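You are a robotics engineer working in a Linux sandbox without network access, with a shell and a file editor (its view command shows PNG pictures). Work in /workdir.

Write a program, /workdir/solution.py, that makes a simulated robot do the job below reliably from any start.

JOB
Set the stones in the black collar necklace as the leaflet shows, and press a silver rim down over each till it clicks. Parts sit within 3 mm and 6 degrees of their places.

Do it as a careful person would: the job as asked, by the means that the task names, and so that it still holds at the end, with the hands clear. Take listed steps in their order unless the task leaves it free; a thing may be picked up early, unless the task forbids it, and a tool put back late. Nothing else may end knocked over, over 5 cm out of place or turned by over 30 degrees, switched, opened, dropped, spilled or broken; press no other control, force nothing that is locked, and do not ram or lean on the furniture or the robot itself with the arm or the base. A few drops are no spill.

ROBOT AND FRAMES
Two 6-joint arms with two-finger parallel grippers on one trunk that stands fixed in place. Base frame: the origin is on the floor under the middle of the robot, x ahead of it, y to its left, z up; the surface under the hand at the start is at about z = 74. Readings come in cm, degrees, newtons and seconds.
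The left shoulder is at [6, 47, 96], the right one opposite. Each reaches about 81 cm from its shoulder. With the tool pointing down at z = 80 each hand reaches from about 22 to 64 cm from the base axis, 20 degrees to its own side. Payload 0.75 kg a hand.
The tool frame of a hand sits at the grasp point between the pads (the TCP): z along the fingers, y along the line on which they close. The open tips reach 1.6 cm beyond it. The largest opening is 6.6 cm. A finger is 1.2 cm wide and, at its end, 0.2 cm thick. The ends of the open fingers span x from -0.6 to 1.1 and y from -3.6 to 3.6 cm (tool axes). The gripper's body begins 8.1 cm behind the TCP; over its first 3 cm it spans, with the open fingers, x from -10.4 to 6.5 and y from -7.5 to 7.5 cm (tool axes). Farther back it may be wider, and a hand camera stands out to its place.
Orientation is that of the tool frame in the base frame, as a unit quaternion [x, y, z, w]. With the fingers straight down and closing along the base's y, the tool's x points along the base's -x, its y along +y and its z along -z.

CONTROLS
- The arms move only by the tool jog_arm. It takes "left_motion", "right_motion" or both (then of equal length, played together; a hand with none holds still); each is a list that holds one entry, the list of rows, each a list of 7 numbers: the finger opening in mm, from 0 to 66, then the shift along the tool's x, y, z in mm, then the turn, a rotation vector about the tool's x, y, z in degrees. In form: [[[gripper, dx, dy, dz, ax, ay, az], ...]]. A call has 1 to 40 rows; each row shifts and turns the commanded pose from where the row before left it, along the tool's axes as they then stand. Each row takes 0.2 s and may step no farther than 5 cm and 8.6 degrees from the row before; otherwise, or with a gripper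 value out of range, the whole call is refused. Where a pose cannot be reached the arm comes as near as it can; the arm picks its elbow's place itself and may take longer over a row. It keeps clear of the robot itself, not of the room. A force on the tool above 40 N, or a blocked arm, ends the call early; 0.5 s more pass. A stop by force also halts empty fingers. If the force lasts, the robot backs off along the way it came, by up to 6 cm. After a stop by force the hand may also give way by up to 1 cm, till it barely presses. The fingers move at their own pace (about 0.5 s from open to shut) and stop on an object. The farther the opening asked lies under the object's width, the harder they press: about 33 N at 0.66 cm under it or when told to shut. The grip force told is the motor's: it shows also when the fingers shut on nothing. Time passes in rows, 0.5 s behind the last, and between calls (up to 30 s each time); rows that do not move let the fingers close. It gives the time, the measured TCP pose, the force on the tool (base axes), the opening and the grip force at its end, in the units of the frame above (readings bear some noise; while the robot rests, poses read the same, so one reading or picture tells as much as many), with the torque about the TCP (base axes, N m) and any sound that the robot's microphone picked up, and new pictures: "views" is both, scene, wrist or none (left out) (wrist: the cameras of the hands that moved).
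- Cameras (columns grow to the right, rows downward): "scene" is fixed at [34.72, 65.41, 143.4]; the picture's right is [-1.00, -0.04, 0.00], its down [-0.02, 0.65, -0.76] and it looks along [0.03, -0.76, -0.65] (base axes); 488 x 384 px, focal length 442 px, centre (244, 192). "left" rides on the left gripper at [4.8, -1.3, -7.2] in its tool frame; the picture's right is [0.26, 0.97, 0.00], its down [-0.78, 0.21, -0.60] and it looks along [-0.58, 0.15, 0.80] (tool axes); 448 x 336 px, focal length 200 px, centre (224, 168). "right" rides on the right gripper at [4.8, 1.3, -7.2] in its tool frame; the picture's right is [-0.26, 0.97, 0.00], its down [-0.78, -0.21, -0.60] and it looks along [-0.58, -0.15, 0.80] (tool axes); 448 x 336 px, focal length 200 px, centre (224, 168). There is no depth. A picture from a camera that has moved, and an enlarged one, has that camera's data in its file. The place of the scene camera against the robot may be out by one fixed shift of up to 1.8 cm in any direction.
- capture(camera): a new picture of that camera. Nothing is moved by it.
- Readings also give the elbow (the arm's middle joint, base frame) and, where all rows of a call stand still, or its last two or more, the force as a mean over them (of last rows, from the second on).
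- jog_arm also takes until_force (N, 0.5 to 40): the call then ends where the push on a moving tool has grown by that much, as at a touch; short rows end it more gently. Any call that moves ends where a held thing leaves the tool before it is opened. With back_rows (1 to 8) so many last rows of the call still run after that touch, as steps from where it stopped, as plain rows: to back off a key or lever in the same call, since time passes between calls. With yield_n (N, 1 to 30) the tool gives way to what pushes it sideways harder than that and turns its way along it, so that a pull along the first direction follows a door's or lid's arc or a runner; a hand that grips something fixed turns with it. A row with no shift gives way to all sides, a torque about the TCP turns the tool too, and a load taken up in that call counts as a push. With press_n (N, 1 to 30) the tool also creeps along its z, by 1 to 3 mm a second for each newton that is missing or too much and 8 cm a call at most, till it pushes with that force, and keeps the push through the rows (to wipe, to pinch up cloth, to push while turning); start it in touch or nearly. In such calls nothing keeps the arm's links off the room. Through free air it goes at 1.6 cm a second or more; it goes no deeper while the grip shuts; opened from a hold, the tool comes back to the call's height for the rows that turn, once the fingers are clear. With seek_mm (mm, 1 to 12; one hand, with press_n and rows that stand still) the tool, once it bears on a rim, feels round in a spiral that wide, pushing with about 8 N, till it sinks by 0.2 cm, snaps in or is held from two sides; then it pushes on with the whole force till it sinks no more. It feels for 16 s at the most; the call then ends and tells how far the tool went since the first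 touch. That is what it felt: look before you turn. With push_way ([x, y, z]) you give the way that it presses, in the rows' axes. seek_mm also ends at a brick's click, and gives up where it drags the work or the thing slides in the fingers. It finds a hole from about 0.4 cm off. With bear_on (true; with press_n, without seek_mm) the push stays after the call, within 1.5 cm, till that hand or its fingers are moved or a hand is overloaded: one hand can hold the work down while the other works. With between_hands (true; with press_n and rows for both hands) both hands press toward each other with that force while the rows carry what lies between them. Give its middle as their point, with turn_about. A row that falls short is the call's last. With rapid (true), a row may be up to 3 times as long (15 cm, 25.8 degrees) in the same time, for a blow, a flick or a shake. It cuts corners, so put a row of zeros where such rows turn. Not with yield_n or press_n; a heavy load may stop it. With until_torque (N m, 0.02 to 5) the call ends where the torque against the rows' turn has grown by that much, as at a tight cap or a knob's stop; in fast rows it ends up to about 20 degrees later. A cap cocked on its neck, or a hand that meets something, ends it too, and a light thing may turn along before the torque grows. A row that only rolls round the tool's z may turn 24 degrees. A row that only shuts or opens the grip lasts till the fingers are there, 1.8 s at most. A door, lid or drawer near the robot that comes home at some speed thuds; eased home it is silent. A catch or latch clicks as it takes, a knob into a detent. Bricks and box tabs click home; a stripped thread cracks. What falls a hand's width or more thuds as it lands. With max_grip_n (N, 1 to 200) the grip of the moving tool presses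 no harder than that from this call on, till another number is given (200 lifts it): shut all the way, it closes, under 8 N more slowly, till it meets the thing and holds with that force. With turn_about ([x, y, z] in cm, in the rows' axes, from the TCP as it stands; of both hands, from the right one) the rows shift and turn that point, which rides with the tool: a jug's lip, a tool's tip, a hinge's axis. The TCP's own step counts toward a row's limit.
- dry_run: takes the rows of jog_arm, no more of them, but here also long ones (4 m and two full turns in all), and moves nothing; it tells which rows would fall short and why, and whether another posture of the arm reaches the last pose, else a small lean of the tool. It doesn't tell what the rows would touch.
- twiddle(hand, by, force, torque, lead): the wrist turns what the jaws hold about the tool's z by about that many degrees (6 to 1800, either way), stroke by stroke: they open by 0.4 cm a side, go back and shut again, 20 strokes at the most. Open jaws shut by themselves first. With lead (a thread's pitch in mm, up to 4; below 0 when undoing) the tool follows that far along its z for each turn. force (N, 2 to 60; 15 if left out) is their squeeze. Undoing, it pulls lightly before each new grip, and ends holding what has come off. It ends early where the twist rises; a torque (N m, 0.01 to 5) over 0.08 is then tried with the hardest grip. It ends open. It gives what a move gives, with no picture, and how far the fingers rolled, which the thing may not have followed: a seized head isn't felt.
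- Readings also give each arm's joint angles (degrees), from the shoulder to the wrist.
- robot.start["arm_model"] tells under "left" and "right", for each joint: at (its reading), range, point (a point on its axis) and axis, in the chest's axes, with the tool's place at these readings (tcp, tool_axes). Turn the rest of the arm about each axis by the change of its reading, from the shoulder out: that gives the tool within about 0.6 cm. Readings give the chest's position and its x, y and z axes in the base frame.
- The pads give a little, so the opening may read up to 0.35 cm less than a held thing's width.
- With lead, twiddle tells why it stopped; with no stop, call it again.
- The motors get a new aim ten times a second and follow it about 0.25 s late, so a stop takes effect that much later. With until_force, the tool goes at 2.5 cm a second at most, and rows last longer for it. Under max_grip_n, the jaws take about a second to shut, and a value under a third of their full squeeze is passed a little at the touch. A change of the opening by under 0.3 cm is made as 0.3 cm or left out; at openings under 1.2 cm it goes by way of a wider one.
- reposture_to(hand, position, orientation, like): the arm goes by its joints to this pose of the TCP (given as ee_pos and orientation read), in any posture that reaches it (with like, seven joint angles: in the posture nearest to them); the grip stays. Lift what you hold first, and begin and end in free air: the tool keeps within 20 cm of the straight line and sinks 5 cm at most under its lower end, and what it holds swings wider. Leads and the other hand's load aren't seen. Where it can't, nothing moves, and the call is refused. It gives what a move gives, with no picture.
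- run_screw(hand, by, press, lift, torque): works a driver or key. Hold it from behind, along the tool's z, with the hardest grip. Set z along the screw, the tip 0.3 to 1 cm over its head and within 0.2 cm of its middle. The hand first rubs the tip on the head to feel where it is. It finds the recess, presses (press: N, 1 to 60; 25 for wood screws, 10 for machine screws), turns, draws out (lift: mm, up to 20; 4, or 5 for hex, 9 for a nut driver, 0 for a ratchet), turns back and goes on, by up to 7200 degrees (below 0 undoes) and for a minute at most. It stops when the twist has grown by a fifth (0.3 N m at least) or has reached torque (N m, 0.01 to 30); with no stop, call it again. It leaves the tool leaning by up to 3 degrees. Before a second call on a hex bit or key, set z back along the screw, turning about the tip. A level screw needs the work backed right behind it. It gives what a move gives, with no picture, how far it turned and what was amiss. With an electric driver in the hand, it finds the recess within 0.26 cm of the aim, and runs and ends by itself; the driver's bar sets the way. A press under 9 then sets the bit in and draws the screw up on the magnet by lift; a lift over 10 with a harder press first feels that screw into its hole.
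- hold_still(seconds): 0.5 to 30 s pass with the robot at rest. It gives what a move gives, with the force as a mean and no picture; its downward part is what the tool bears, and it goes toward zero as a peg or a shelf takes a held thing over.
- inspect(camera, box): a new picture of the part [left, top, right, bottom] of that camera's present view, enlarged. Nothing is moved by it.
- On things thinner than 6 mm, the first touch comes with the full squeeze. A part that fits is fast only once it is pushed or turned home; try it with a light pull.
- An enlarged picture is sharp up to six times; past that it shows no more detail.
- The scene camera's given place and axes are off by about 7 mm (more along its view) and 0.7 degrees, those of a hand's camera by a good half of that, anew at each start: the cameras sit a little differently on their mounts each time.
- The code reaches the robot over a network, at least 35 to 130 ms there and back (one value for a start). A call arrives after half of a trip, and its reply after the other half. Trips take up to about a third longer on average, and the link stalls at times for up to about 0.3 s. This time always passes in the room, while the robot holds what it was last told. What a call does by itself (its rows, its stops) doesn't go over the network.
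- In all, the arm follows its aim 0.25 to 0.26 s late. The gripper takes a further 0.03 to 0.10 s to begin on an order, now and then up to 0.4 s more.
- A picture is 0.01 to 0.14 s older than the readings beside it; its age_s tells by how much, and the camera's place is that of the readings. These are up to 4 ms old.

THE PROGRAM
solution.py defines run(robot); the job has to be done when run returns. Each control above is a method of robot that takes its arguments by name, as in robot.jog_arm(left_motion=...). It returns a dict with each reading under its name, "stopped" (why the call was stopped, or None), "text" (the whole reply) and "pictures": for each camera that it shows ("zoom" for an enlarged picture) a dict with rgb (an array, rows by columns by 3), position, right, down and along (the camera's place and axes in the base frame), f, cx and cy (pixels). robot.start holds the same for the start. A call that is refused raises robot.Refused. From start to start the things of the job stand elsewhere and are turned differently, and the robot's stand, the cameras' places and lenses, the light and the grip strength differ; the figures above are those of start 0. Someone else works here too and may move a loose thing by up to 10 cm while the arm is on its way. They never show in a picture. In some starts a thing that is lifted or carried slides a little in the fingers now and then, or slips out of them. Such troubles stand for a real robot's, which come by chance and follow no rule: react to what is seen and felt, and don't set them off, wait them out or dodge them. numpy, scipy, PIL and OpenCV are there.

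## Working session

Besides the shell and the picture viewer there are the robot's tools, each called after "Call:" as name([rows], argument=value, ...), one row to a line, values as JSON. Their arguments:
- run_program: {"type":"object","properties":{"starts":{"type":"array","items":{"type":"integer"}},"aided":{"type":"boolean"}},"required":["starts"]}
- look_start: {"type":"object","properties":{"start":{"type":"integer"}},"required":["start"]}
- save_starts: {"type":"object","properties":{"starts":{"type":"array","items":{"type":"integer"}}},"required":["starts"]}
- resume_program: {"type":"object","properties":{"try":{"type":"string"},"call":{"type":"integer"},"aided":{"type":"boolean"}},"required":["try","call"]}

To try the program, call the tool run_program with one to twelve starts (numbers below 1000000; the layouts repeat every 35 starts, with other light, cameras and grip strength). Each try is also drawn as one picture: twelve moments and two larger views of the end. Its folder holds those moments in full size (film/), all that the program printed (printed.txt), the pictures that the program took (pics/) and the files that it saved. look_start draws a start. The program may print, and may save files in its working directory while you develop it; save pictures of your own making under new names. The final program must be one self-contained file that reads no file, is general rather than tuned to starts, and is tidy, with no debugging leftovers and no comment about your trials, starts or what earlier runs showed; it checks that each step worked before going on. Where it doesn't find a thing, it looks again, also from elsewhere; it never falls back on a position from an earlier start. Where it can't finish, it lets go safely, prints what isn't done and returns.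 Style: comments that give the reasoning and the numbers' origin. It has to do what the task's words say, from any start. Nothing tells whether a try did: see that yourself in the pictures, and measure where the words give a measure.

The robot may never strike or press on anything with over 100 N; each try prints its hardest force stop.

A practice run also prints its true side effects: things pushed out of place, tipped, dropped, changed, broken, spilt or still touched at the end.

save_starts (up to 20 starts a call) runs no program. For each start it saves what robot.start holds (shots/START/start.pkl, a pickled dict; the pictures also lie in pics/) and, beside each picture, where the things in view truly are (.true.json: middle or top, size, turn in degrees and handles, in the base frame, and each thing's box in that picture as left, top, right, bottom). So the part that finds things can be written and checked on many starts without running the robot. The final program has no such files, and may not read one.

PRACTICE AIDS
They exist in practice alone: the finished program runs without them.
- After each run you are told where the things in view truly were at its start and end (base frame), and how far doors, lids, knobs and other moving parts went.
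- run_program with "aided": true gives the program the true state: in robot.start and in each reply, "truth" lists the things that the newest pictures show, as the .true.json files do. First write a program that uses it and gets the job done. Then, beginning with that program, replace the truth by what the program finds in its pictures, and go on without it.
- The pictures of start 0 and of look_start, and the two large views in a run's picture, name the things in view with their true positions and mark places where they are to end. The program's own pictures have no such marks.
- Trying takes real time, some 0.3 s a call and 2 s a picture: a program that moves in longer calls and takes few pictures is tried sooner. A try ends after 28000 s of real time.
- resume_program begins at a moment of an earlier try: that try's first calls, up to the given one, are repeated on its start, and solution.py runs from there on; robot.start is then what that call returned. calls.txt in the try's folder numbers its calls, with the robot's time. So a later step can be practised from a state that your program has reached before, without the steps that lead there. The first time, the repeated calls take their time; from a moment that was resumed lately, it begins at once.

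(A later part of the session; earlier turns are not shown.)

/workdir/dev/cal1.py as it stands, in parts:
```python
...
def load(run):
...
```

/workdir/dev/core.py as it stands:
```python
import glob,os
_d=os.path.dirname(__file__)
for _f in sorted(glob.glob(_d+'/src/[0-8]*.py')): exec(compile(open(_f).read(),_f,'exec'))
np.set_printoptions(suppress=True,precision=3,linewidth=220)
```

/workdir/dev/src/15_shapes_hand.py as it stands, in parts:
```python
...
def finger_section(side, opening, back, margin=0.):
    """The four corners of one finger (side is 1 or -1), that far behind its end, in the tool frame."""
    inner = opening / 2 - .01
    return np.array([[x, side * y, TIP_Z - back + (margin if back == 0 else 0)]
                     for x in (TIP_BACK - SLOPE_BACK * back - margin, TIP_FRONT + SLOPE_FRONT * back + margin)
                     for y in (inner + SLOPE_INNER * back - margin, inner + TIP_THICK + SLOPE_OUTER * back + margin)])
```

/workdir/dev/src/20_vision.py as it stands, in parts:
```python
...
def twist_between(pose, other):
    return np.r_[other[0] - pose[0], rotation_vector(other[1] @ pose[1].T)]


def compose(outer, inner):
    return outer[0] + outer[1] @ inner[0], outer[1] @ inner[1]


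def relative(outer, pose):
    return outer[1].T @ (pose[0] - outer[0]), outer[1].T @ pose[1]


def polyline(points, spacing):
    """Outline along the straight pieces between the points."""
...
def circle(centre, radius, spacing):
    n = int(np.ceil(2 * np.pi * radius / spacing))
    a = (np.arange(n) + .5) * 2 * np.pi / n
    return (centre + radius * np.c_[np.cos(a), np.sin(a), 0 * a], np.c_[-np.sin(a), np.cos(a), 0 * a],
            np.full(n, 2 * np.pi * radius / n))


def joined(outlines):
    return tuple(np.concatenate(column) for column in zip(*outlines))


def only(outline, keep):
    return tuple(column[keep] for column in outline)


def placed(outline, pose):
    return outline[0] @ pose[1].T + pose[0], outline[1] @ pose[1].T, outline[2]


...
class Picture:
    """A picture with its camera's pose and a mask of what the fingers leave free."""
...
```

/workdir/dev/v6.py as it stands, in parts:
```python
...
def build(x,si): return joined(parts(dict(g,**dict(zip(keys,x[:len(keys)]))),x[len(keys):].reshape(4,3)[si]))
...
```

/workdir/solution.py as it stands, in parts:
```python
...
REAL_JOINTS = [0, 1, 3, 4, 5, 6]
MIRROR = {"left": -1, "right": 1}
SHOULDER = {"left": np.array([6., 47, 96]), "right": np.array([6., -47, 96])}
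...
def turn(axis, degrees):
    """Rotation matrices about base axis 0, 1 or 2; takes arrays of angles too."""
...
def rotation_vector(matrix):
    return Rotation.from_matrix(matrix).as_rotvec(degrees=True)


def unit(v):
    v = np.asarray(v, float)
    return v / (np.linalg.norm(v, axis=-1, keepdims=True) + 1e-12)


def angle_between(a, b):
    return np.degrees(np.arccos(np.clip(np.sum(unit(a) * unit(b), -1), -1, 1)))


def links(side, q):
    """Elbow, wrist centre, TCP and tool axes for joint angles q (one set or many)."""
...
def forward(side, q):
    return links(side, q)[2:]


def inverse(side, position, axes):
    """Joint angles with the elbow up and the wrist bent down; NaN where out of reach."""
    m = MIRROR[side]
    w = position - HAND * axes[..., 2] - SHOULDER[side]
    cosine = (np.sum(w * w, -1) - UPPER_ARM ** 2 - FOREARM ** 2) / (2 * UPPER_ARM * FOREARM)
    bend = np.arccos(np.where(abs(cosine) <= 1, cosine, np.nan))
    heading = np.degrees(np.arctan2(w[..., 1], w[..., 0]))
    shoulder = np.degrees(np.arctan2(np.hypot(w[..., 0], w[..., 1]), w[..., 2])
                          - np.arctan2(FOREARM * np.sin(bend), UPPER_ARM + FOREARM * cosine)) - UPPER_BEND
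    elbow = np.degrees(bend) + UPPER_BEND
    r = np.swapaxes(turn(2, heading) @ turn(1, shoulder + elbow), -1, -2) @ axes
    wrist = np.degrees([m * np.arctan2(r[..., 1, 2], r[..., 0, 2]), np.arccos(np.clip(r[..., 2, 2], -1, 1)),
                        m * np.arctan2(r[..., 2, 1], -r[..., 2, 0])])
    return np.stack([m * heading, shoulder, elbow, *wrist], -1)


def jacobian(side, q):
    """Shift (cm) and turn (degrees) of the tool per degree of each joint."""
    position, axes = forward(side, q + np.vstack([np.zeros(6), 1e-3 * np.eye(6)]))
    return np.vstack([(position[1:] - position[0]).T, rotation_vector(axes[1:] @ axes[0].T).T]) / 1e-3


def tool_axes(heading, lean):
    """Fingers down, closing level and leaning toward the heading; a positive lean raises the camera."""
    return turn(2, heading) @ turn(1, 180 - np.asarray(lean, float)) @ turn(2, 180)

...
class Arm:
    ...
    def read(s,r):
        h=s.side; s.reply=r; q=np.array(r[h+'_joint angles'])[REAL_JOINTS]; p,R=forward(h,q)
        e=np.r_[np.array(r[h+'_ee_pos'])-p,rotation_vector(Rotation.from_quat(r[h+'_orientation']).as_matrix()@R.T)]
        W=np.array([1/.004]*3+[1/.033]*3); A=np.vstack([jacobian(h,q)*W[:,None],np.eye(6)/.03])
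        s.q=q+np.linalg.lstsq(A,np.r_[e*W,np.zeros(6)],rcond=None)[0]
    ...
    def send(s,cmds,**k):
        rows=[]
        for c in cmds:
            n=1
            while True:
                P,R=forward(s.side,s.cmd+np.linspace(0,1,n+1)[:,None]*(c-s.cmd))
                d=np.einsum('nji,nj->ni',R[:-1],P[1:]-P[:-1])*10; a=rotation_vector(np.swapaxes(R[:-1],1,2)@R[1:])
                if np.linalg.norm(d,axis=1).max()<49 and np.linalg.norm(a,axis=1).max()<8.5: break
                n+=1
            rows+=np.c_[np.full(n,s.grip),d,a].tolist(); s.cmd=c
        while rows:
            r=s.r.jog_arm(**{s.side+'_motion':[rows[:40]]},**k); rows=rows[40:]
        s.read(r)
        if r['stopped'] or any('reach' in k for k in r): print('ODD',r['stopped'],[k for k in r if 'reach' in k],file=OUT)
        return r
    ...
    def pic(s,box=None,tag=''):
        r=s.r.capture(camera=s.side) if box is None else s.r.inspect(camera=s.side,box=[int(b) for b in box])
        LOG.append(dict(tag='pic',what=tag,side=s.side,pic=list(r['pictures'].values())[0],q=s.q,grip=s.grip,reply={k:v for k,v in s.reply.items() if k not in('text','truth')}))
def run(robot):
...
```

View /workdir/dev/m.png

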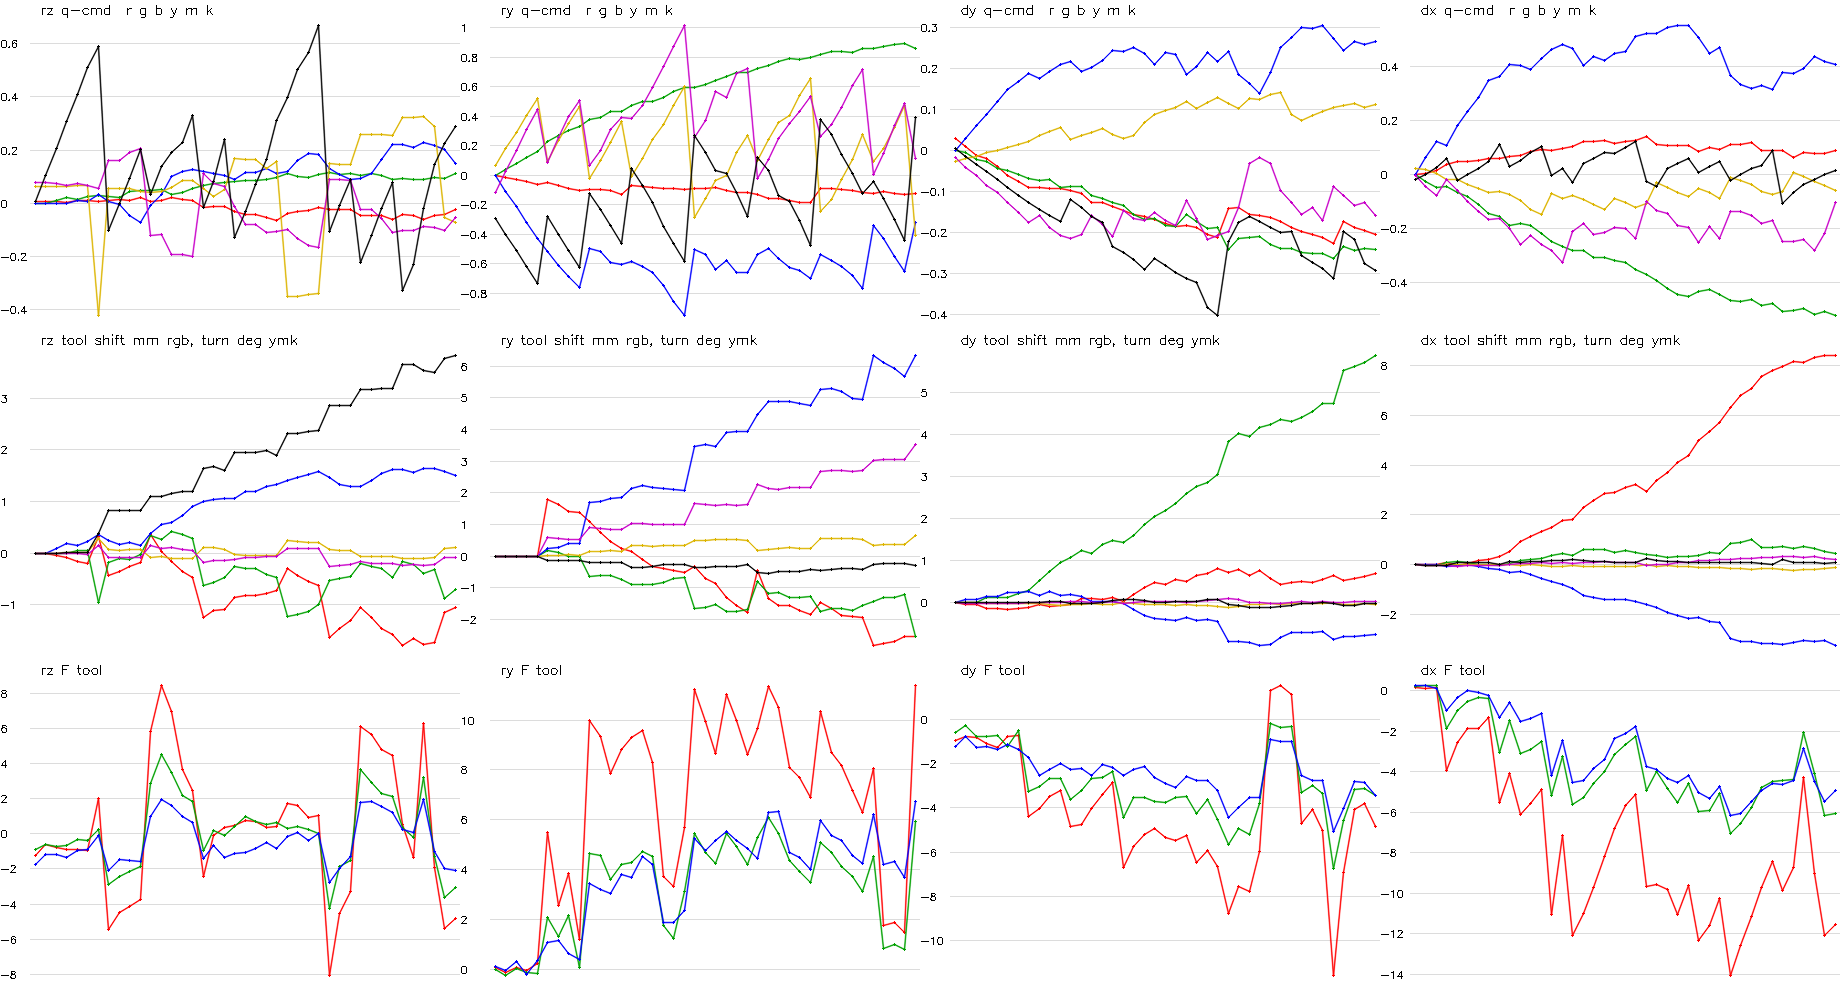

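```bash
cd /workdir/dev && cat > build.sh <<'EOF'
#!/bin/bash
# usage: build.sh [experiment.py]  -> /workdir/solution.py
cd /workdir/dev; python3 - "$@" <<'PY'
import glob,sys
fs=sorted(glob.glob('src/[0-8]*.py'))+(sys.argv[1:] or sorted(glob.glob('src/9*.py')))
open('../solution.py','w').write('\n\n\n'.join(open(f).read().strip('\n') for f in fs)+'\n')
PY
python3 -m py_compile ../solution.py && rm -rf ../__pycache__
EOF
chmod +x build.sh
cat > src/00_head.py <<'EOF'
from dataclasses import dataclass, field

import cv2
import numpy as np
from scipy.optimize import least_squares
from scipy.spatial.transform import Rotation
EOF
cat > src/25_shapes.py <<'EOF'
# ---------------------------------------------------------------- the work's shapes
# All measured in enlarged pictures. The collar's frame lies on the board's top under the middle of the wooden
# disc that the collar is laid round; its x points to the disc's key, away from the cups.
BOARD_THICK, BOARD_MIDDLE, BOARD_HALF = 1.1, np.array([-3.5, 0]), np.array([12., 28])
PLATE_TOP, CUP_FLOOR, DISC_TOP, CUP_TOP = .4, .5, .53, .88
DISC_RADIUS, CUP_CIRCLE, CUP_WALL = 6., 8., .19
CUP_ANGLES = (0, 27, 51.45, 73.95)
STONE_RADII = (1.3, 1.1, .95, .8)


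def on_collar(angle, radius, z):
    a = np.radians(angle)
    return np.stack([-radius * np.cos(a), radius * np.sin(a), z + 0 * a], -1)


def collar_outline():
    key = [[6.1, 1.43, DISC_TOP], [7, 1.43, DISC_TOP], [7, -1.43, DISC_TOP], [6.1, -1.43, DISC_TOP]]
    angles = np.linspace(-75, 75, 61)
    edge = on_collar(angles, np.interp(abs(angles), range(0, 76, 15), (9.96, 9.92, 9.8, 9.7, 9.58, 9.41)), PLATE_TOP)
    end = np.array([[-.79, 8.62, PLATE_TOP], [.6, 6.87, PLATE_TOP]])
    pieces = [polyline(points, .3) for points in (key, np.vstack([end[::-1] * [1, -1, 1], edge, end]))]
    disc = circle([0, 0, DISC_TOP], DISC_RADIUS, .3)
    pieces.append(only(disc, disc[0][:, 0] < 0))
    for angle, radius in zip(CUP_ANGLES, STONE_RADII):
        pieces += [circle(on_collar(a, CUP_CIRCLE, CUP_TOP), radius + CUP_WALL, .25) for a in {angle, -angle}]
    return joined(pieces)


COLLAR = collar_outline()


class Kind:
    """A turned part, given by its profile as (radius, height) corners; its frame lies in the middle of its base."""

    def __init__(self, name, size, profile, creases, hue=None):
        self.name, self.size, self.hue = name, size, hue
        self.profile, self.creases = np.array(profile), creases
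        self.radius, self.height = self.profile.max(0)
        self.solid = np.zeros((150, 200), np.uint8)  # the section, in tenths of a mm
        cv2.fillPoly(self.solid, [np.round(np.vstack([self.profile * [-1, 1], self.profile[::-1]]) * 100).astype(int)
                                  if hue else np.round(self.profile * 100).astype(int)], 1)
        self.solid = cv2.erode(self.solid, np.ones((3, 3)))
        self.solid[0] = 0
        self.views = {}

    def view(self, angle):
        """The outline for an eye in the x-z plane, that many degrees off the axis."""
        if angle not in self.views:
            eye = turn(1, angle)[:, 2]
            pieces = [circle([0, 0, self.profile[i, 1]], self.profile[i, 0], .12) for i in self.creases]
            # A smooth face draws a line where it turns away from the eye.
            for a, b in zip(self.profile[:-1], self.profile[1:]):
                if b[1] - a[1] > .3 and abs(b[0] - a[0]) < .01 and eye[0] > .1:
                    pieces += [polyline([[0, s * a[0], a[1]], [0, s * b[0], b[1]]], .12) for s in (1, -1)]
            if self.hue:
                stretch = np.array([self.radius - LEDGE] * 2 + [self.height - SHOULDER_HEIGHT])
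                points, tangents, lengths = placed(circle(0, 1, .12), (0, turn(1, np.degrees(np.arctan2(*(eye / stretch)[::2])))))
                dome = (points * stretch + [0, 0, SHOULDER_HEIGHT], unit(tangents * stretch),
                        lengths * np.linalg.norm(tangents * stretch, axis=1))
                pieces.append(only(dome, points[:, 2] > .15))
            outline = joined(pieces)
            sight = outline[0][:, None] + np.arange(.04, 3.5, .03)[:, None] * eye
            radius, height = np.hypot(sight[..., 0], sight[..., 1]), sight[..., 2]
            hidden = self.solid[np.clip(height * 100, 0, 149).astype(int), np.clip(radius * 100, 0, 199).astype(int)]
            self.views[angle] = only(outline, ~hidden.any(1))
        return self.views[angle]

    def outline(self, pose, eye):
        sight = eye - pose[0] - pose[1][:, 2] * self.height / 2
        angle = 3 * int(round(angle_between(sight, pose[1][:, 2]) / 3))
        return placed(self.view(angle), (pose[0], axes_along(pose[1][:, 2], sight)))

    def hull(self, pose, margin=0.):
        """Points whose convex hull holds the part."""
        rings = [circle([0, 0, z], self.radius + margin, .5)[0] for z in (-margin, self.height + margin)]
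        return np.vstack(rings) @ pose[1].T + pose[0]


def axes_along(z, toward=(1., .01, .02)):
    """Axes with this z, and with x as near to the other direction as can be."""
    y = unit(np.cross(z, toward))
    return np.stack([np.cross(y, z), y, z], -1)


SHOULDER_HEIGHT, LEDGE, RIM_HEIGHT = .72, .2, .9


def stone(name, size, hue):
    r, height = STONE_RADII[size], (1.3, 1.2, 1.2, 1.1)[size]
    a = np.radians(np.arange(0, 91, 10))
    dome = np.c_[(r - LEDGE) * np.cos(a), SHOULDER_HEIGHT + (height - SHOULDER_HEIGHT) * np.sin(a)]
    return Kind(name + " stone", size, [(r - .12, 0), (r, .11), (r, SHOULDER_HEIGHT), *dome], range(4), hue)


def rim(name, size):
    r = STONE_RADII[size]
    profile = [(r + .275, 0), (r + .4, 0), (r + .4, .8), (r + .3, RIM_HEIGHT), (r - .15, RIM_HEIGHT), (r - .15, .7),
               (r + .2, .6)]
    return Kind(name + " rim", size, profile, range(6))


# The leaflet's colours from the middle cup outward, with their hue on OpenCV's scale of 180.
STONES = [stone("large purple", 0, 143), stone("medium teal", 1, 88), stone("small red", 2, 178),
          stone("tiny blue", 3, 115)]
SPARES = [stone("medium yellow", 1, 22), stone("small green", 2, 65)]
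RIMS = [rim(name, size) for size, name in enumerate(("large", "medium", "small", "tiny"))]
EOF
cat > src/30_arm.py <<'EOF'
# ---------------------------------------------------------------- one arm
# A joint stands still while its aim lies within this many degrees of it (friction over stiffness, measured
# as half the lost motion when the joint is reversed).
FRICTION = np.array([.12, 1.23, .43, .11, .23, .23])
WIDE = 6.6


class Halted(Exception):
    """A move ended early."""


def camera_pose(shot):
    axes = np.array([shot["right"], shot["down"], shot["along"]]).T
    return np.array(shot["position"], float), Rotation.from_matrix(axes).as_matrix()


def sag(side, q):
    """How far (degrees) the weight of the links pulls each joint past its aim; fitted to the readings at rest."""
    reach = np.stack(links(side, q)[:3], -2)[..., :2] - SHOULDER[side][:2]
    shoulder = np.linalg.norm(reach, axis=-1) @ [.0178, .015, .007]
    return shoulder[..., None] * np.eye(6)[1] + .35 * np.eye(6)[2]


class Arm:
    """Poses are true ones as far as they are known: the joints' readings are corrected by self.offsets."""

    def __init__(self, robot, side):
        self.robot, self.side = robot, side
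        self.offsets, self.bias = np.zeros(6), np.zeros(6)
        self.opening = WIDE
        self.read(robot.start)
        self.told_mount = relative(forward(side, self.q), camera_pose(robot.start["pictures"][side]))
        self.mount = self.told_mount
        self.aim = self.q - sag(side, self.q)

    def read(self, reply):
        self.reply, self.width = reply, reply[self.side + "_width"]
        q = np.array(reply[self.side + "_joint angles"])[REAL_JOINTS]
        pose = np.array(reply[self.side + "_ee_pos"]), Rotation.from_quat(reply[self.side + "_orientation"]).as_matrix()
        # Joints and pose are both rounded; weighted by their rounding errors they give the joints more finely.
        weights = 1 / np.array([.004] * 3 + [.033] * 3)
        system = np.vstack([jacobian(self.side, q) * weights[:, None], np.eye(6) / .03])
        misses = np.r_[twist_between(forward(self.side, q), pose) * weights, np.zeros(6)]
        self.q = q + np.linalg.lstsq(system, misses, rcond=None)[0]

    @property
    def pose(self):
        return forward(self.side, self.q + self.offsets)

    @property
    def lag(self):
        """How far each joint's aim pulls ahead of it."""
        return self.aim + sag(self.side, self.q) - self.bias - self.q

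    def joints_for(self, pose):
        return inverse(self.side, *pose) - self.offsets

    def restart(self, q):
        """Go by the joints; unlike rows, this tells the robot its aim outright."""
        position, axes = forward(self.side, q)
        self.read(self.robot.reposture_to(hand=self.side, position=position.tolist(), like=np.insert(q, 2, 0).tolist(),
                                          orientation=Rotation.from_matrix(axes).as_quat().tolist()))
        self.aim = q

    def send(self, aims, **options):
        """Take the aim through these joint angles, one row each unless a row would be too long."""
        rows, last = [], self.aim
        for aim in aims:
            for n in range(1, 99):
                position, axes = forward(self.side, np.linspace(last, aim, n + 1))
                shifts = np.einsum("nji,nj->ni", axes[:-1], np.diff(position, axis=0)) * 10
                turns = rotation_vector(np.swapaxes(axes[:-1], 1, 2) @ axes[1:])
                if np.linalg.norm(shifts, axis=1).max() < 49 and np.linalg.norm(turns, axis=1).max() < 8.5:
                    break
            rows += np.c_[np.full(n, self.opening * 10), shifts, turns].tolist()
            last = aim
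        for first in range(0, len(rows), 40):
            self.read(self.robot.jog_arm(**{self.side + "_motion": [rows[first:first + 40]]}, **options))
            why = self.reply["stopped"] or next((key for key in self.reply if "out of reach" in key), None)
            if why:
                self.aim = self.q - sag(self.side, self.q)
                raise Halted(why)
        self.aim = last

    def follow(self, path):
        """Run along these joint angles, each joint's aim leading by its friction. Ends within some mm."""
        steps = np.diff(np.vstack([self.q, path]), axis=0)
        lead = np.empty_like(path)
        last = np.clip(self.lag, -FRICTION, FRICTION)
        for i, step in enumerate(steps):
            lead[i] = last = np.where(abs(step) > .01, np.sign(step) * FRICTION, last)
        aims = path - sag(self.side, path) + lead + self.bias * [0, 1, 0, 0, 0, 0]
        # At rest no joint is left pulling, or it would creep on; only the shoulder stays ready to go down.
        rest = aims[-1] - lead[-1] + FRICTION * [0, .7, 0, 0, 0, 0]
        self.send([*aims, aims[-1], aims[-1], rest])
        self.bias = np.where(abs(steps[-1]) > .01, aims[-1] + sag(self.side, self.q) - self.q - lead[-1], self.bias)

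    def ease(self, goal, pace=.25):
        """Bring the TCP straight to a near goal. The commanded orientation has coarse steps, so it is left as it is;
        the shift is chosen such that the joints which friction lets go of take the TCP there."""
        way = goal - self.pose[0]
        moves = jacobian(self.side, self.q + self.offsets)[:3]
        position, axes = forward(self.side, self.aim)
        per_shift = np.linalg.inv(jacobian(self.side, self.aim))[:, :3]
        lag, before = np.clip(self.lag, -FRICTION, FRICTION), self.q
        rows = int(np.ceil(np.linalg.norm(way) / pace))
        moved, aims = np.zeros(6), []
        for row in range(1, rows + 1):
            shift = np.zeros(3)
            for _ in range(150):
                pull = lag + per_shift @ shift
                slide = pull - np.clip(pull, -FRICTION, FRICTION)
                miss = way * row / rows - moves @ (moved + slide)
                if miss @ miss < .01 ** 2:
                    break
                shift += .4 * miss
            lag, moved, position = pull - slide, moved + slide, position + shift
            aims.append(inverse(self.side, position, axes))
        self.send([*aims, aims[-1]])
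        # A joint that moved is at the edge of its friction, and none can be past it.
        lag = np.where(abs(self.q - before) > .04 + .2 * FRICTION * [0, .2, 1, 0, 0, 0],
                       np.sign(self.q - before) * FRICTION, np.clip(self.lag, -FRICTION, FRICTION))
        self.bias += self.lag - lag

    def grip(self, opening):
        self.opening = min(opening, WIDE)
        self.send([self.aim] * 3)

    def fingers(self, margin):
        return [np.vstack([finger_section(side, self.width, back, margin) for back in (0, 7)]) for side in (1, -1)]

    def look(self, point, half_width):
        """An enlarged picture that shows so many cm to each side of the point."""
        full = self.robot.start["pictures"][self.side]
        size = np.array(full["rgb"].shape[1::-1])
        camera = compose(self.pose, self.mount)
        local = (point - camera[0]) @ camera[1]
        # Past six times there is no more detail.
        half = size / 2 * np.clip(half_width * full["f"] / local[2] / (size[1] / 2), 1 / 6, 1)
        middle = np.clip(local[:2] / local[2] * full["f"] + [full["cx"], full["cy"]], half, size - half)
        box = np.round(np.r_[middle - half, middle + half]).astype(int).tolist()
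        shot = self.robot.inspect(camera=self.side, box=box)["pictures"]["zoom"]
        # The joints creep a little; the picture tells where they were.
        told = relative(compose(forward(self.side, self.q), self.told_mount), camera_pose(shot))
        q = inverse(self.side, *compose(compose(camera_pose(shot), relative(self.told_mount, (np.zeros(3), np.eye(3)))),
                                        (np.zeros(3), np.eye(3))))
        tool = forward(self.side, q + self.offsets)
        picture = Picture(shot, compose(tool, self.mount), [f @ tool[1].T + tool[0] for f in self.fingers(.08)])
        picture.q, picture.tool, picture.shot = q, tool, shot
        return picture
EOF
cat > x11.py <<'EOF'
import pickle
np.set_printoptions(suppress=True,precision=2,linewidth=220)
OUT=open('out.txt','w',buffering=1); LOG=[]
_send=Arm.send
def send(s,aims,**k):
    e=dict(side=s.side,q0=s.q,aim0=s.aim,aims=np.array(aims),t0=s.reply['time'],tag=TAG[0],bias=s.bias.copy()); _send(s,aims,**k); LOG.append(dict(e,q=s.q,t=s.reply['time']))
Arm.send=send; TAG=['']
def goto(a,p,R):
    q=a.joints_for((np.array(p,float),R)); P,A=forward(a.side,np.linspace(a.q,q,11))
    n=int(np.ceil(max(1,np.linalg.norm(np.diff(P,axis=0),axis=1).sum()/3.5,np.linalg.norm(rotation_vector(np.swapaxes(A[:-1],1,2)@A[1:]),axis=1).sum()/7.5)))
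    a.follow(np.linspace(a.q,q,n+1)[1:])
def run(robot):
    A={h:Arm(robot,h) for h in MIRROR}; rng=np.random.default_rng(int(abs(robot.start['left_ee_pos'][0])*100))
    for h,a in A.items(): a.restart(inverse(h,np.array([28,-42.*MIRROR[h],97]),turn(1,180)))
    for h,a in A.items():
        m=MIRROR[h]; TAG[0]='far'; goto(a,[38,-38*m,88],tool_axes(20*m,30))
        for k in range(10):
            while True:
                p=np.array([rng.uniform(30,52),-m*rng.uniform(-5,40 if k%2 else 5),80]); arm=np.degrees(np.arctan2(p[1]+47*m,p[0]-6))
                R=tool_axes(arm+rng.uniform(15,50)*(1 if m*a.q[5]<0 else -1)*-1*-1,rng.uniform(15,35)); q=inverse(h,p,R)
                if np.isfinite(q).all() and q[2]>(42 if k%2 else 42) and q[4]>20 and abs(q[5])<165 and q[1]<66: break
            TAG[0]='far'; goto(a,p+[0,0,4],R); TAG[0]='down'; goto(a,p+[0,0,1.2],R); E=[a.pose[0]-p-[0,0,1.2]]; TAG[0]='ease'
            p=p+np.r_[rng.normal(0,.12,2),0]
            for z in (.8,.5,.25,0,0):
                if z in(.8,.5): a.look(p,3)
                a.ease(p+[0,0,z]); E.append(a.pose[0]-p-[0,0,z])
            TAG[0]='easeup'; a.ease(p+[0,0,1]); E.append(a.pose[0]-p-[0,0,1])
            print(h[0],'q2 %3.0f'%q[2],*[(e*10).round(1) for e in E],file=OUT)
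            TAG[0]='up'; goto(a,p+[0,0,4],R)
        TAG[0]='far'; goto(a,[38,-38*m,90],tool_axes(20*m,30)); goto(a,[28,-42*m,97],turn(1,180))
    pickle.dump(LOG,open('log.pkl','wb'))
EOF
./build.sh x11.py
```

```text
(no output)
```

Call:
run_program(starts=[12,25])

```text
start 12: the program ran to its end; ended at 455 s after 248 calls; force stops 0; side effects: none; picture: runs/015_start12/film.png
truly, at the start (base frame, cm): large purple stone middle [55.2, 15.7, 75.8], turned 96.0 degrees; medium teal stone middle [42.0, -7.9, 75.7], turned 142.0 degrees; medium teal stone middle [60.0, 12.3, 75.7], turned 25.0 degrees; small red stone middle [63.5, 16.3, 75.7], turned 10.0 degrees; small red stone middle [28.4, 13.6, 74.6], turned 108.0 degrees; tiny blue stone middle [39.3, 8.3, 74.5], turned -61.0 degrees; tiny blue stone middle [42.6, 32.6, 74.5], turned -79.0 degrees; large silver rim middle [44.2, -20.3, 75.5], turned 27.0 degrees; medium silver rim middle [47.7, -28.5, 75.3], turned -8.0 degrees; medium silver rim middle [63.3, -23.3, 75.5], turned -70.0 degrees; small silver rim middle [36.0, -15.2, 74.4], turned 0.0 degrees; small silver rim middle [40.9, 3.5, 75.2], turned -128.0 degrees; tiny silver rim middle [45.8, -14.6, 75.5], turned -157.0 degrees; tiny silver rim middle [39.0, -3.6, 74.4], turned -133.0 degrees; black collar necklace middle [55.2, 0.0, 75.5], turned -90.0 degrees; medium yellow stone middle [46.0, 18.8, 75.7], turned -90.0 degrees
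truly, at the end (base frame, cm): large purple stone middle [55.2, 15.7, 75.8], turned 96.0 degrees; medium teal stone middle [42.0, -7.9, 75.7], turned 142.0 degrees; medium teal stone middle [60.0, 12.3, 75.7], turned 25.0 degrees; small red stone middle [63.5, 16.3, 75.7], turned 10.0 degrees; small red stone middle [28.4, 13.6, 74.6], turned 108.0 degrees; tiny blue stone middle [39.3, 8.3, 74.5], turned -61.0 degrees; tiny blue stone middle [42.6, 32.6, 74.5], turned -79.0 degrees; large silver rim middle [44.2, -20.3, 75.5], turned 27.0 degrees; medium silver rim middle [47.7, -28.5, 75.3], turned -8.0 degrees; medium silver rim middle [63.3, -23.3, 75.5], turned -70.0 degrees; small silver rim middle [36.0, -15.2, 74.4], turned 0.0 degrees; small silver rim middle [40.9, 3.5, 75.2], turned -128.0 degrees; tiny silver rim middle [45.8, -14.6, 75.5], turned -157.0 degrees; tiny silver rim middle [39.0, -3.6, 74.4], turned -133.0 degrees; medium yellow stone middle [46.0, 18.8, 75.7], turned -90.0 degrees; small green stone middle [59.0, 24.1, 75.7], turned -90.0 degrees

start 25: the program ran to its end; ended at 448 s after 248 calls; force stops 0; side effects: none; picture: runs/015_start25/film.png
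truly, at the start (base frame, cm): large purple stone middle [41.9, 4.9, 75.8], turned 103.0 degrees; medium teal stone middle [60.1, 13.9, 75.7], turned -14.0 degrees; medium teal stone middle [26.8, 8.1, 74.6], turned 8.0 degrees; small red stone middle [62.8, 22.0, 75.7], turned 22.0 degrees; small red stone middle [47.0, 31.8, 74.6], turned 48.0 degrees; tiny blue stone middle [60.3, 6.7, 75.6], turned 153.0 degrees; tiny blue stone middle [54.8, 12.3, 75.6], turned 159.0 degrees; large silver rim middle [60.9, -24.6, 75.5], turned -55.0 degrees; medium silver rim middle [41.1, -39.2, 74.4], turned -54.0 degrees; medium silver rim middle [40.9, -2.5, 75.2], turned 22.0 degrees; small silver rim middle [48.5, -30.9, 75.5], turned -47.0 degrees; small silver rim middle [44.8, -21.6, 75.5], turned 29.0 degrees; tiny silver rim middle [48.7, -39.3, 74.4], turned -8.0 degrees; tiny silver rim middle [57.5, -32.3, 75.5], turned 152.0 degrees; medium yellow stone middle [46.0, 13.8, 75.7], turned -90.0 degrees; black collar necklace middle [55.2, -5.0, 75.5], turned -90.0 degrees
truly, at the end (base frame, cm): large purple stone middle [41.9, 4.9, 75.8], turned 103.0 degrees; medium teal stone middle [60.1, 13.9, 75.7], turned -14.0 degrees; medium teal stone middle [26.8, 8.1, 74.6], turned 8.0 degrees; small red stone middle [62.8, 22.0, 75.7], turned 22.0 degrees; small red stone middle [47.0, 31.8, 74.6], turned 48.0 degrees; tiny blue stone middle [60.3, 6.7, 75.6], turned 153.0 degrees; tiny blue stone middle [54.8, 12.3, 75.6], turned 159.0 degrees; large silver rim middle [60.9, -24.6, 75.5], turned -55.0 degrees; medium silver rim middle [41.1, -39.2, 74.4], turned -54.0 degrees; medium silver rim middle [40.9, -2.5, 75.2], turned 22.0 degrees; small silver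 rim middle [48.5, -30.9, 75.5], turned -47.0 degrees; small silver rim middle [44.8, -21.6, 75.5], turned 29.0 degrees; tiny silver rim middle [48.7, -39.3, 74.4], turned -8.0 degrees; tiny silver rim middle [57.5, -32.3, 75.5], turned 152.0 degrees; medium yellow stone middle [46.0, 13.8, 75.7], turned -90.0 degrees; small green stone middle [59.0, 19.1, 75.7], turned -90.0 degrees
```

```bash
cd /workdir && cat runs/015_start12/out.txt runs/015_start25/out.txt
```

```text
l q2  57 [0.2 0.4 2.4] [-0.4 -0.4  0.6] [-0.5 -0.4 -1. ] [-0.2 -0.4  0.7] [ 0.3 -0.5 -0.5] [0.2 0.1 0.1] [-0.2  1.  -1.6]
l q2 111 [ 0.1  0.1 -2.8] [ 0.4 -0.1 -0.2] [-0.3  0.6 -1.6] [ 0.7  0.8 -0.2] [-0.7  0.   0.7] [ 0.3 -0.6 -0.4] [ 1.7 -1.7  4. ]
l q2  89 [-0.7  1.4 -1.2] [-0.3 -1.3  0.7] [ 0.6 -0.5  0.5] [ 0.5  0.3 -0.4] [ 0.3  0.3 -0.3] [-1.2  1.7 -1. ] [ 0.5 -2.   2.4]
l q2 111 [-1.9  0.7 -2.2] [-0.2  0.4 -0.7] [-0.1 -0.2 -1.3] [ 0.7 -1.2  0.8] [ 0.3  0.5 -0.9] [-0.4  1.3 -0.8] [ 2.3 -1.1  3.4]
l q2  65 [ 1.1 -1.6  2.4] [-0.6  1.2 -0.2] [ 0.3  0.5 -0.4] [ 0.2  0.3 -0.7] [-0.  -0.1  1.8] [-0.3 -0.6  0.6] [ 0.2 -0.6  1.6]
l q2 109 [-0.1 -0.7 -3.6] [-2.   0.7 -1.9] [ 1.9 -0.4  1.1] [0.4 0.6 0.7] [-0.3  0.8 -0. ] [-1.1  1.  -0.5] [ 2.2 -2.6  2.8]
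l q2  77 [ 0.4 -0.7 -0.3] [-0.8  1.  -1.7] [-0.1  0.9  0.7] [0.6 0.  0.1] [ 0.6 -1.1  0.6] [-1.1  0.  -0.8] [ 0.4 -1.2  1.7]
l q2 108 [-0.5  1.4 -0.4] [ 0.4  0.  -1.8] [ 0.6 -0.6  0.5] [-0.6  0.  -1.6] [0.3 0.7 0.1] [ 0.4 -0.   0.5] [ 1.5 -1.9  3.6]
l q2  69 [-1.  -0.1  1.6] [ 0.5 -0.9 -0.1] [ 0.7 -0.5 -0. ] [0.2 0.4 0.1] [-0.  -1.1  0.3] [-0.2 -0.7  0. ] [0.3 1.1 0.7]
l q2 111 [-0.4  0.8 -2.7] [0.8 0.4 0.7] [ 0.9 -0.6  0.8] [-1.6  0.7 -0.5] [0.5 0.2 0.1] [0.3 0.1 0.1] [ 1.  -0.9  2.1]
r q2  69 [-1.3 -0.4 -1.7] [0.9 0.3 0.7] [ 0.4 -0.5  0.1] [-1.3  0.1 -0.9] [ 0.6 -0.2  0.1] [0.1 0.2 0. ] [0.5 2.3 1.9]
r q2  88 [-0.4 -1.  -1.5] [1.8 0.3 2.2] [0.7 0.3 0.6] [0.3 0.4 0.4] [-0.2 -0.2 -0.2] [-0.9  0.1 -0.7] [ 1.5 -0.3  0.5]
r q2  80 [-0.5  0.   2.6] [ 0.5 -0.1  0.4] [-0.1  0.7  0.6] [-0.5 -0.3 -1.7] [-0.1 -0.1 -0.4] [0.4 0.2 0.5] [1.4 1.  0.8]
r q2  64 [0.4 1.1 1.2] [-0.1 -1.1 -2.2] [-0.5 -0.6  1.3] [-0.1  0.3  1.1] [0.4 1.1 1.1] [0.9 0.3 0.5] [-0.1 -0.8 -0.2]
r q2  70 [ 0.  -1.1 -0.4] [0.3 1.5 1.8] [1.2 1.3 0.6] [-0.6 -1.2 -1.7] [0.2 0.4 0.9] [0.3 0.9 0.8] [1.5 2.  4.6]
r q2 147 [2.4 1.1 0.5] [-1.1 -1.  -0.9] [-0.6 -1.1 -0.4] [0.9 0.5 1.1] [-0.3  0.2 -0.3] [-0.3 -0.1 -0.1] [3.6 1.3 3.8]
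r q2  71 [0.1 0.1 0.7] [1.3 1.6 1.6] [-0.8 -1.3 -2.2] [-0.1 -0.1  1.3] [0.  0.1 0.5] [ 0.1  0.1 -0.4] [1.3 2.7 4.6]
r q2 123 [-0.3 -0.2 -1.9] [1.1 0.6 0.9] [-0.6  0.3  0.1] [ 0.6 -0.3 -0.7] [ 0.3 -0.7 -0.3] [-0.4  0.2 -0. ] [1.5 0.2 3. ]
r q2  81 [0.4 0.8 4.5] [ 0.5 -0.6 -2.3] [ 0.8 -0.3  0.9] [-0.3  0.6  0.5] [-0.4  0.4 -0.3] [ 0.  -0.1 -0.6] [1.6 0.8 1.3]
r q2  78 [-0.7  0.5  1.7] [ 1.6 -0.   0.5] [ 0.8 -0.5  0.3] [-0.2  0.1  0.3] [-1.7 -0.7 -1.7] [0.8 0.4 0.7] [1.8 1.1 3.6]
l q2  84 [0.6 0.2 1.1] [-0.7 -0.1 -1.3] [ 0.1  0.  -0.9] [0.4 0.1 0. ] [-0.2  0.4 -0.4] [ 0.9 -0.   0.5] [-0.2  0.9  1.8]
l q2 115 [-0.9  0.2 -4.8] [0.9 0.2 0.8] [ 1.  -0.1  1.4] [-1.3  1.  -0.7] [ 0.3 -0.2  0.8] [ 0.2  0.4 -0.9] [ 2.3 -3.   3.4]
l q2  50 [0.9 0.  1.7] [-1.5 -0.4 -2.6] [ 1.7 -0.7  2.5] [-0.6  0.4  1.2] [ 0.2  0.8 -0.8] [-0.5  0.4 -0. ] [0.  0.1 0.5]
l q2  94 [-1.4  2.4 -4.7] [-0.2 -2.4  0.5] [-0.3  2.  -0.7] [-0.3 -0.4  0.7] [-1.1 -0.3  0.2] [ 0.6  0.4 -0.3] [ 1.5 -2.3  2. ]
l q2  89 [-0.6  0.3  0.6] [-0.2 -0.7  0. ] [-0.5 -0.5  0.2] [-0.3  0.6 -0.2] [-0.1 -0.6  0.5] [-0.4  0.6 -0.9] [ 1.7 -1.5  1.5]
l q2 110 [-2.5  0.5 -4.9] [ 0.8 -0.5  1.6] [ 0.3  0.5 -0.3] [0.1 0.4 0. ] [-0.8 -0.2 -0.9] [-0.5 -0.  -0.4] [ 3.2 -0.6  4.7]
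l q2 105 [ 0.9 -2.3  2.3] [-1.7  0.9 -0.8] [-0.2  0.1  0.8] [ 0.8  0.5 -0.1] [-2.  -1.5  0. ] [ 0.  -0.5  0.3] [ 0.6 -0.9  3. ]
l q2 106 [-3.2  1.9 -2.7] [ 0.5 -1.  -0.6] [ 0.4 -0.2 -0.3] [-0.3  0.4 -1.1] [ 1.4 -1.   0.3] [-0.1  0.2 -0.3] [ 0.8 -1.   3.2]
l q2  79 [-1.4 -0.4  0.4] [ 0.8 -0.   0.6] [ 0.6  0.9 -0.5] [-0.2  0.1  0.7] [-0.2 -0.6 -0.3] [ 0.2 -0.6  0.5] [-0.5 -0.8 -0.5]
l q2  66 [-1.4  0.7  2.3] [ 0.8 -0.8 -0.9] [-0.6  0.2  0.3] [ 1.  -0.5  0.9] [ 1.4 -0.3  0.4] [-0.6 -0.1 -0.2] [ 0.9 -1.   2.6]
r q2  86 [-0.8 -0.3 -1.9] [-0.2 -0.2 -0.1] [0.5 0.8 0.7] [0.4 0.9 1.1] [-0.4 -0.4  0.5] [-0.2 -0.1 -0.8] [1.  1.2 0.7]
r q2 132 [-1.1 -0.7 -3. ] [-0.6  0.1  0.8] [1.  0.3 0.1] [ 0.5 -0.2 -0.2] [-0.4 -0.3  0.1] [-0.4 -0.2 -0.6] [1.7 1.6 2.9]
r q2  76 [-0.5  1.3 -0.5] [-0.  -0.4 -0.1] [-0.1 -1.2 -0.8] [ 0.7 -0.   0.2] [-0.5  0.5  0.4] [-1.   0.4 -0.5] [ 0.7 -1.4 -0.1]
r q2 106 [ 0.3 -0.4 -0.5] [ 1.  -1.  -1.2] [-0.1 -0.2 -0.4] [-0.9 -0.3  0.5] [-1.4  0.4 -0.3] [ 0.1  0.8 -0.1] [ 1.6 -0.3  0.7]
r q2  74 [-1.1 -0.8  0.5] [0.8 0.  0.5] [ 0.5 -1.3 -0.7] [-0.6 -0.4 -0.7] [ 0.   1.  -0.6] [-0.1  0.  -0. ] [1.  0.9 0.2]
r q2 100 [-2.5 -2.5 -1. ] [ 0.6  0.2 -1.5] [1.3 0.6 0.7] [0.5 0.  0.3] [-0.4  0.2  0.2] [-1. -0. -1.] [ 1.9  0.5 -0.1]
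r q2  85 [-1.2 -2.5 -3. ] [-1.   0.2  0.8] [0.9 0.3 0.2] [0.8 0.5 1.1] [-0.5 -0.5 -0.4] [-1.4 -0.5 -1.9] [ 1.3  0.1 -1.5]
r q2 113 [-0.8 -0.7 -1.9] [-0.6 -0.5 -1. ] [-0.5 -0.5 -0.6] [ 0.1 -0.4 -0. ] [1.5 0.9 0.7] [-0.7 -0.5 -0.4] [0.1 0.7 1.4]
r q2  79 [-1.3 -1.6 -2.2] [-0.3  0.9 -0.1] [0.8 1.1 1.4] [ 0.5  0.  -0.1] [-0.4  0.5 -0.2] [-0.1 -1.4 -0.9] [-0.3  0.2  0.6]
r q2  93 [-1.9 -2.9 -2.2] [ 0.8  0.1 -0.2] [0.4 0.6 0.4] [0.3 0.4 0.1] [0.4 0.7 0.7] [ 0.5 -0.1  0.2] [ 0.2  0.5 -1.7]
```

```bash
cd /workdir/dev && cat > f9.py <<'EOF'
from core import *; import pickle,warnings; warnings.simplefilter('ignore')
L=[e for s in (12,25) for e in pickle.load(open(f'../runs/015_start{s}/log.pkl','rb'))]
# position lattice: residual of sliding joints in ease steps versus rounding error of the aim
X=[];Y=[]
for e in L:
    if e['tag']!='ease': continue
    h=e['side']; p0,R=forward(h,e['aim0']); p1,_=forward(h,e['aims'][-1]); dq=e['q']-e['q0']
    X.append((e,p0,p1))
for st in (.05,.1,.2):
  for j in (0,2,4,5):
    a=[];b=[]
    for (e0,_,_),(e,p0,p1) in zip(X[:-1],X[1:]):
        if not np.allclose(e0['q'],e['q0']): continue
        d0=(e0['q']-e0['q0'])[j]; d=(e['q']-e['q0'])[j]
        if d0*d<=0 or min(abs(d0),abs(d))<.05: continue
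        Ji=np.linalg.inv(jacobian(e['side'],e['aim0']))[j,:3]; r=lambda p:np.round(p/st)*st-p
        a.append(Ji@(r(p1)-r(p0))); b.append(d-(e['aims'][-1]-e['aim0'])[j])
    print(st,j,len(a),'corr %.2f'%np.corrcoef(a,b)[0,1],'sd %.3f %.3f'%(np.std(a),np.std(b)))
# orientation errors at ends of coarse moves
S=[]
for e in L:
    if e['tag'] not in('far','up','down') or len(e['aims'])<4: continue
    A=e['aims']; step=A[-2]-(A[-5] if len(A)>4 else e['aim0']); dq=e['q']-e['q0']
    if (abs(dq)[[0,1,2,3,4,5]]<.6).any(): continue
    h=e['side']; q=e['q']+FRICTION*np.sign(dq)-sag(h,e['q']); P=forward(h,A[-2]); S.append((P[1],twist_between(P,forward(h,q))))
R=np.array([s[0] for s in S]); T=np.array([s[1] for s in S]); print(len(S),T.std(0)); E=T[:,3:]
G=Rotation.create_group('O').as_matrix(); res=[]
def mat(v):
    v=v.reshape(-1,3,2); x=unit(v[:,:,0]); z=unit(np.cross(x,v[:,:,1])); return Rotation.from_matrix(np.stack([x,np.cross(z,x),z],-1))
reps={'quat':(lambda r:r.as_quat(),Rotation.from_quat),'vec':(lambda r:r.as_rotvec(),Rotation.from_rotvec),'mat':(lambda r:r.as_matrix()[:,:,:2].reshape(-1,6),mat),'full':(lambda r:r.as_matrix(),Rotation.from_matrix),'xyz':(lambda r:r.as_euler('xyz'),lambda v:Rotation.from_euler('xyz',v)),'zyz':(lambda r:r.as_euler('zyz'),lambda v:Rotation.from_euler('zyz',v))}
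for gi,g in enumerate(G):
  for yaw in (0,90):
    for rn,(f,b) in reps.items():
        r=Rotation.from_matrix(turn(2,yaw)@R@g); V=f(r)
        for st in (.004,.005,.008,.01,.02,.0125,np.radians(.5),np.radians(1)):
            e=(b(np.round(V/st)*st)*r.inv()).as_rotvec(degrees=True)@turn(2,yaw)
            res.append((round(np.corrcoef(e.ravel(),(E-E.mean(0)).ravel())[0,1],2),gi,yaw,rn,st))
res.sort(reverse=True); print(res[:6])
EOF
python3 f9.py
```

```text
0.05 0 10 corr 0.12 sd 0.032 0.113
0.05 2 70 corr -0.19 sd 0.075 0.182
0.05 4 60 corr -0.11 sd 0.042 0.165
0.05 5 66 corr 0.08 sd 0.064 0.128
0.1 0 10 corr -0.38 sd 0.052 0.113
0.1 2 70 corr -0.08 sd 0.134 0.182
0.1 4 60 corr -0.06 sd 0.080 0.165
0.1 5 66 corr -0.07 sd 0.091 0.128
0.2 0 10 corr 0.26 sd 0.110 0.113
0.2 2 70 corr -0.20 sd 0.265 0.182
0.2 4 60 corr -0.01 sd 0.144 0.165
0.2 5 66 corr 0.09 sd 0.189 0.128
49 [0.095 0.092 0.138 0.14  0.224 0.144]
[(np.float64(0.35), 8, 90, 'zyz', 0.004), (np.float64(0.31), 8, 0, 'zyz', 0.004), (np.float64(0.3), 10, 0, 'xyz', 0.02), (np.float64(0.29), 22, 90, 'vec', 0.02), (np.float64(0.29), 4, 0, 'xyz', 0.02), (np.float64(0.29), 0, 0, 'vec', 0.02)]
```

```bash
cd /workdir/dev && cat > f10.py <<'EOF'
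from core import *; import pickle
L=[e for s in (12,25) for e in pickle.load(open(f'../runs/015_start{s}/log.pkl','rb'))]
seqs=[L[i+1:i+7] for i,e in enumerate(L) if e['tag']=='down']
print(np.round([e['t']-e['t0']-.2*len(e['aims']) for e in seqs[0]],2))
bs=np.linspace(-.9,.9,91)
for j in range(6):
    out=[]
    for band in FRICTION[j]*np.array([.3,.5,.7,.8,.9,1,1.1,1.25,1.5]):
      for tau in (.5,1,2,4,8,16,32,64,1e3):
        tot=[]
        for S in seqs:
            err=[]
            for e in S:
                q=np.full_like(bs,e['q0'][j]); sg=e.setdefault('sag',sag(e['side'],e['q0']))[j]; idle=e['t']-e['t0']-.2*len(e['aims'])-.3
                for a,dt in [(e['aim0'][j],idle)]+[(a[j],.2) for a in e['aims']]+[(e['aims'][-1][j],.3)]:
                    lag=np.clip(a+sg-bs-q,-band,band); q=a+sg-bs-lag*np.exp(-dt/tau)
                err.append(q-e['q'][j])
            tot.append((np.array(err)**2).mean(0).min())
        out.append((round(float(np.sqrt(np.mean(tot))),3),round(float(band),2),tau))
    out.sort(); print(j,out[:5],[o for o in out if o[1]==round(FRICTION[j],2) and o[2]==1e3])
EOF
python3 f10.py
```

```text
[0.7 0.8 0.6 0.6 0.6 0.7]
0 [(0.043, 0.15, 16), (0.043, 0.15, 32), (0.043, 0.15, 64), (0.043, 0.15, 1000.0), (0.044, 0.15, 8)] [(0.048, 0.12, 1000.0)]
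1 [(0.094, 1.11, 64), (0.094, 1.11, 1000.0), (0.096, 1.11, 32), (0.097, 1.23, 16), (0.101, 1.23, 8)] [(0.111, 1.23, 1000.0)]
2 [(0.13, 0.54, 4), (0.131, 0.47, 16), (0.131, 0.47, 32), (0.131, 0.47, 64), (0.131, 0.47, 1000.0)] [(0.135, 0.43, 1000.0)]
3 [(0.113, 0.17, 4), (0.114, 0.14, 8), (0.114, 0.14, 16), (0.114, 0.14, 32), (0.114, 0.14, 64)] [(0.117, 0.11, 1000.0)]
4 [(0.082, 0.25, 8), (0.083, 0.23, 16), (0.083, 0.23, 32), (0.083, 0.23, 64), (0.083, 0.23, 1000.0)] [(0.083, 0.23, 1000.0)]
5 [(0.137, 0.25, 2), (0.137, 0.35, 1), (0.138, 0.18, 8), (0.138, 0.18, 16), (0.138, 0.18, 32)] [(0.146, 0.23, 1000.0)]
```

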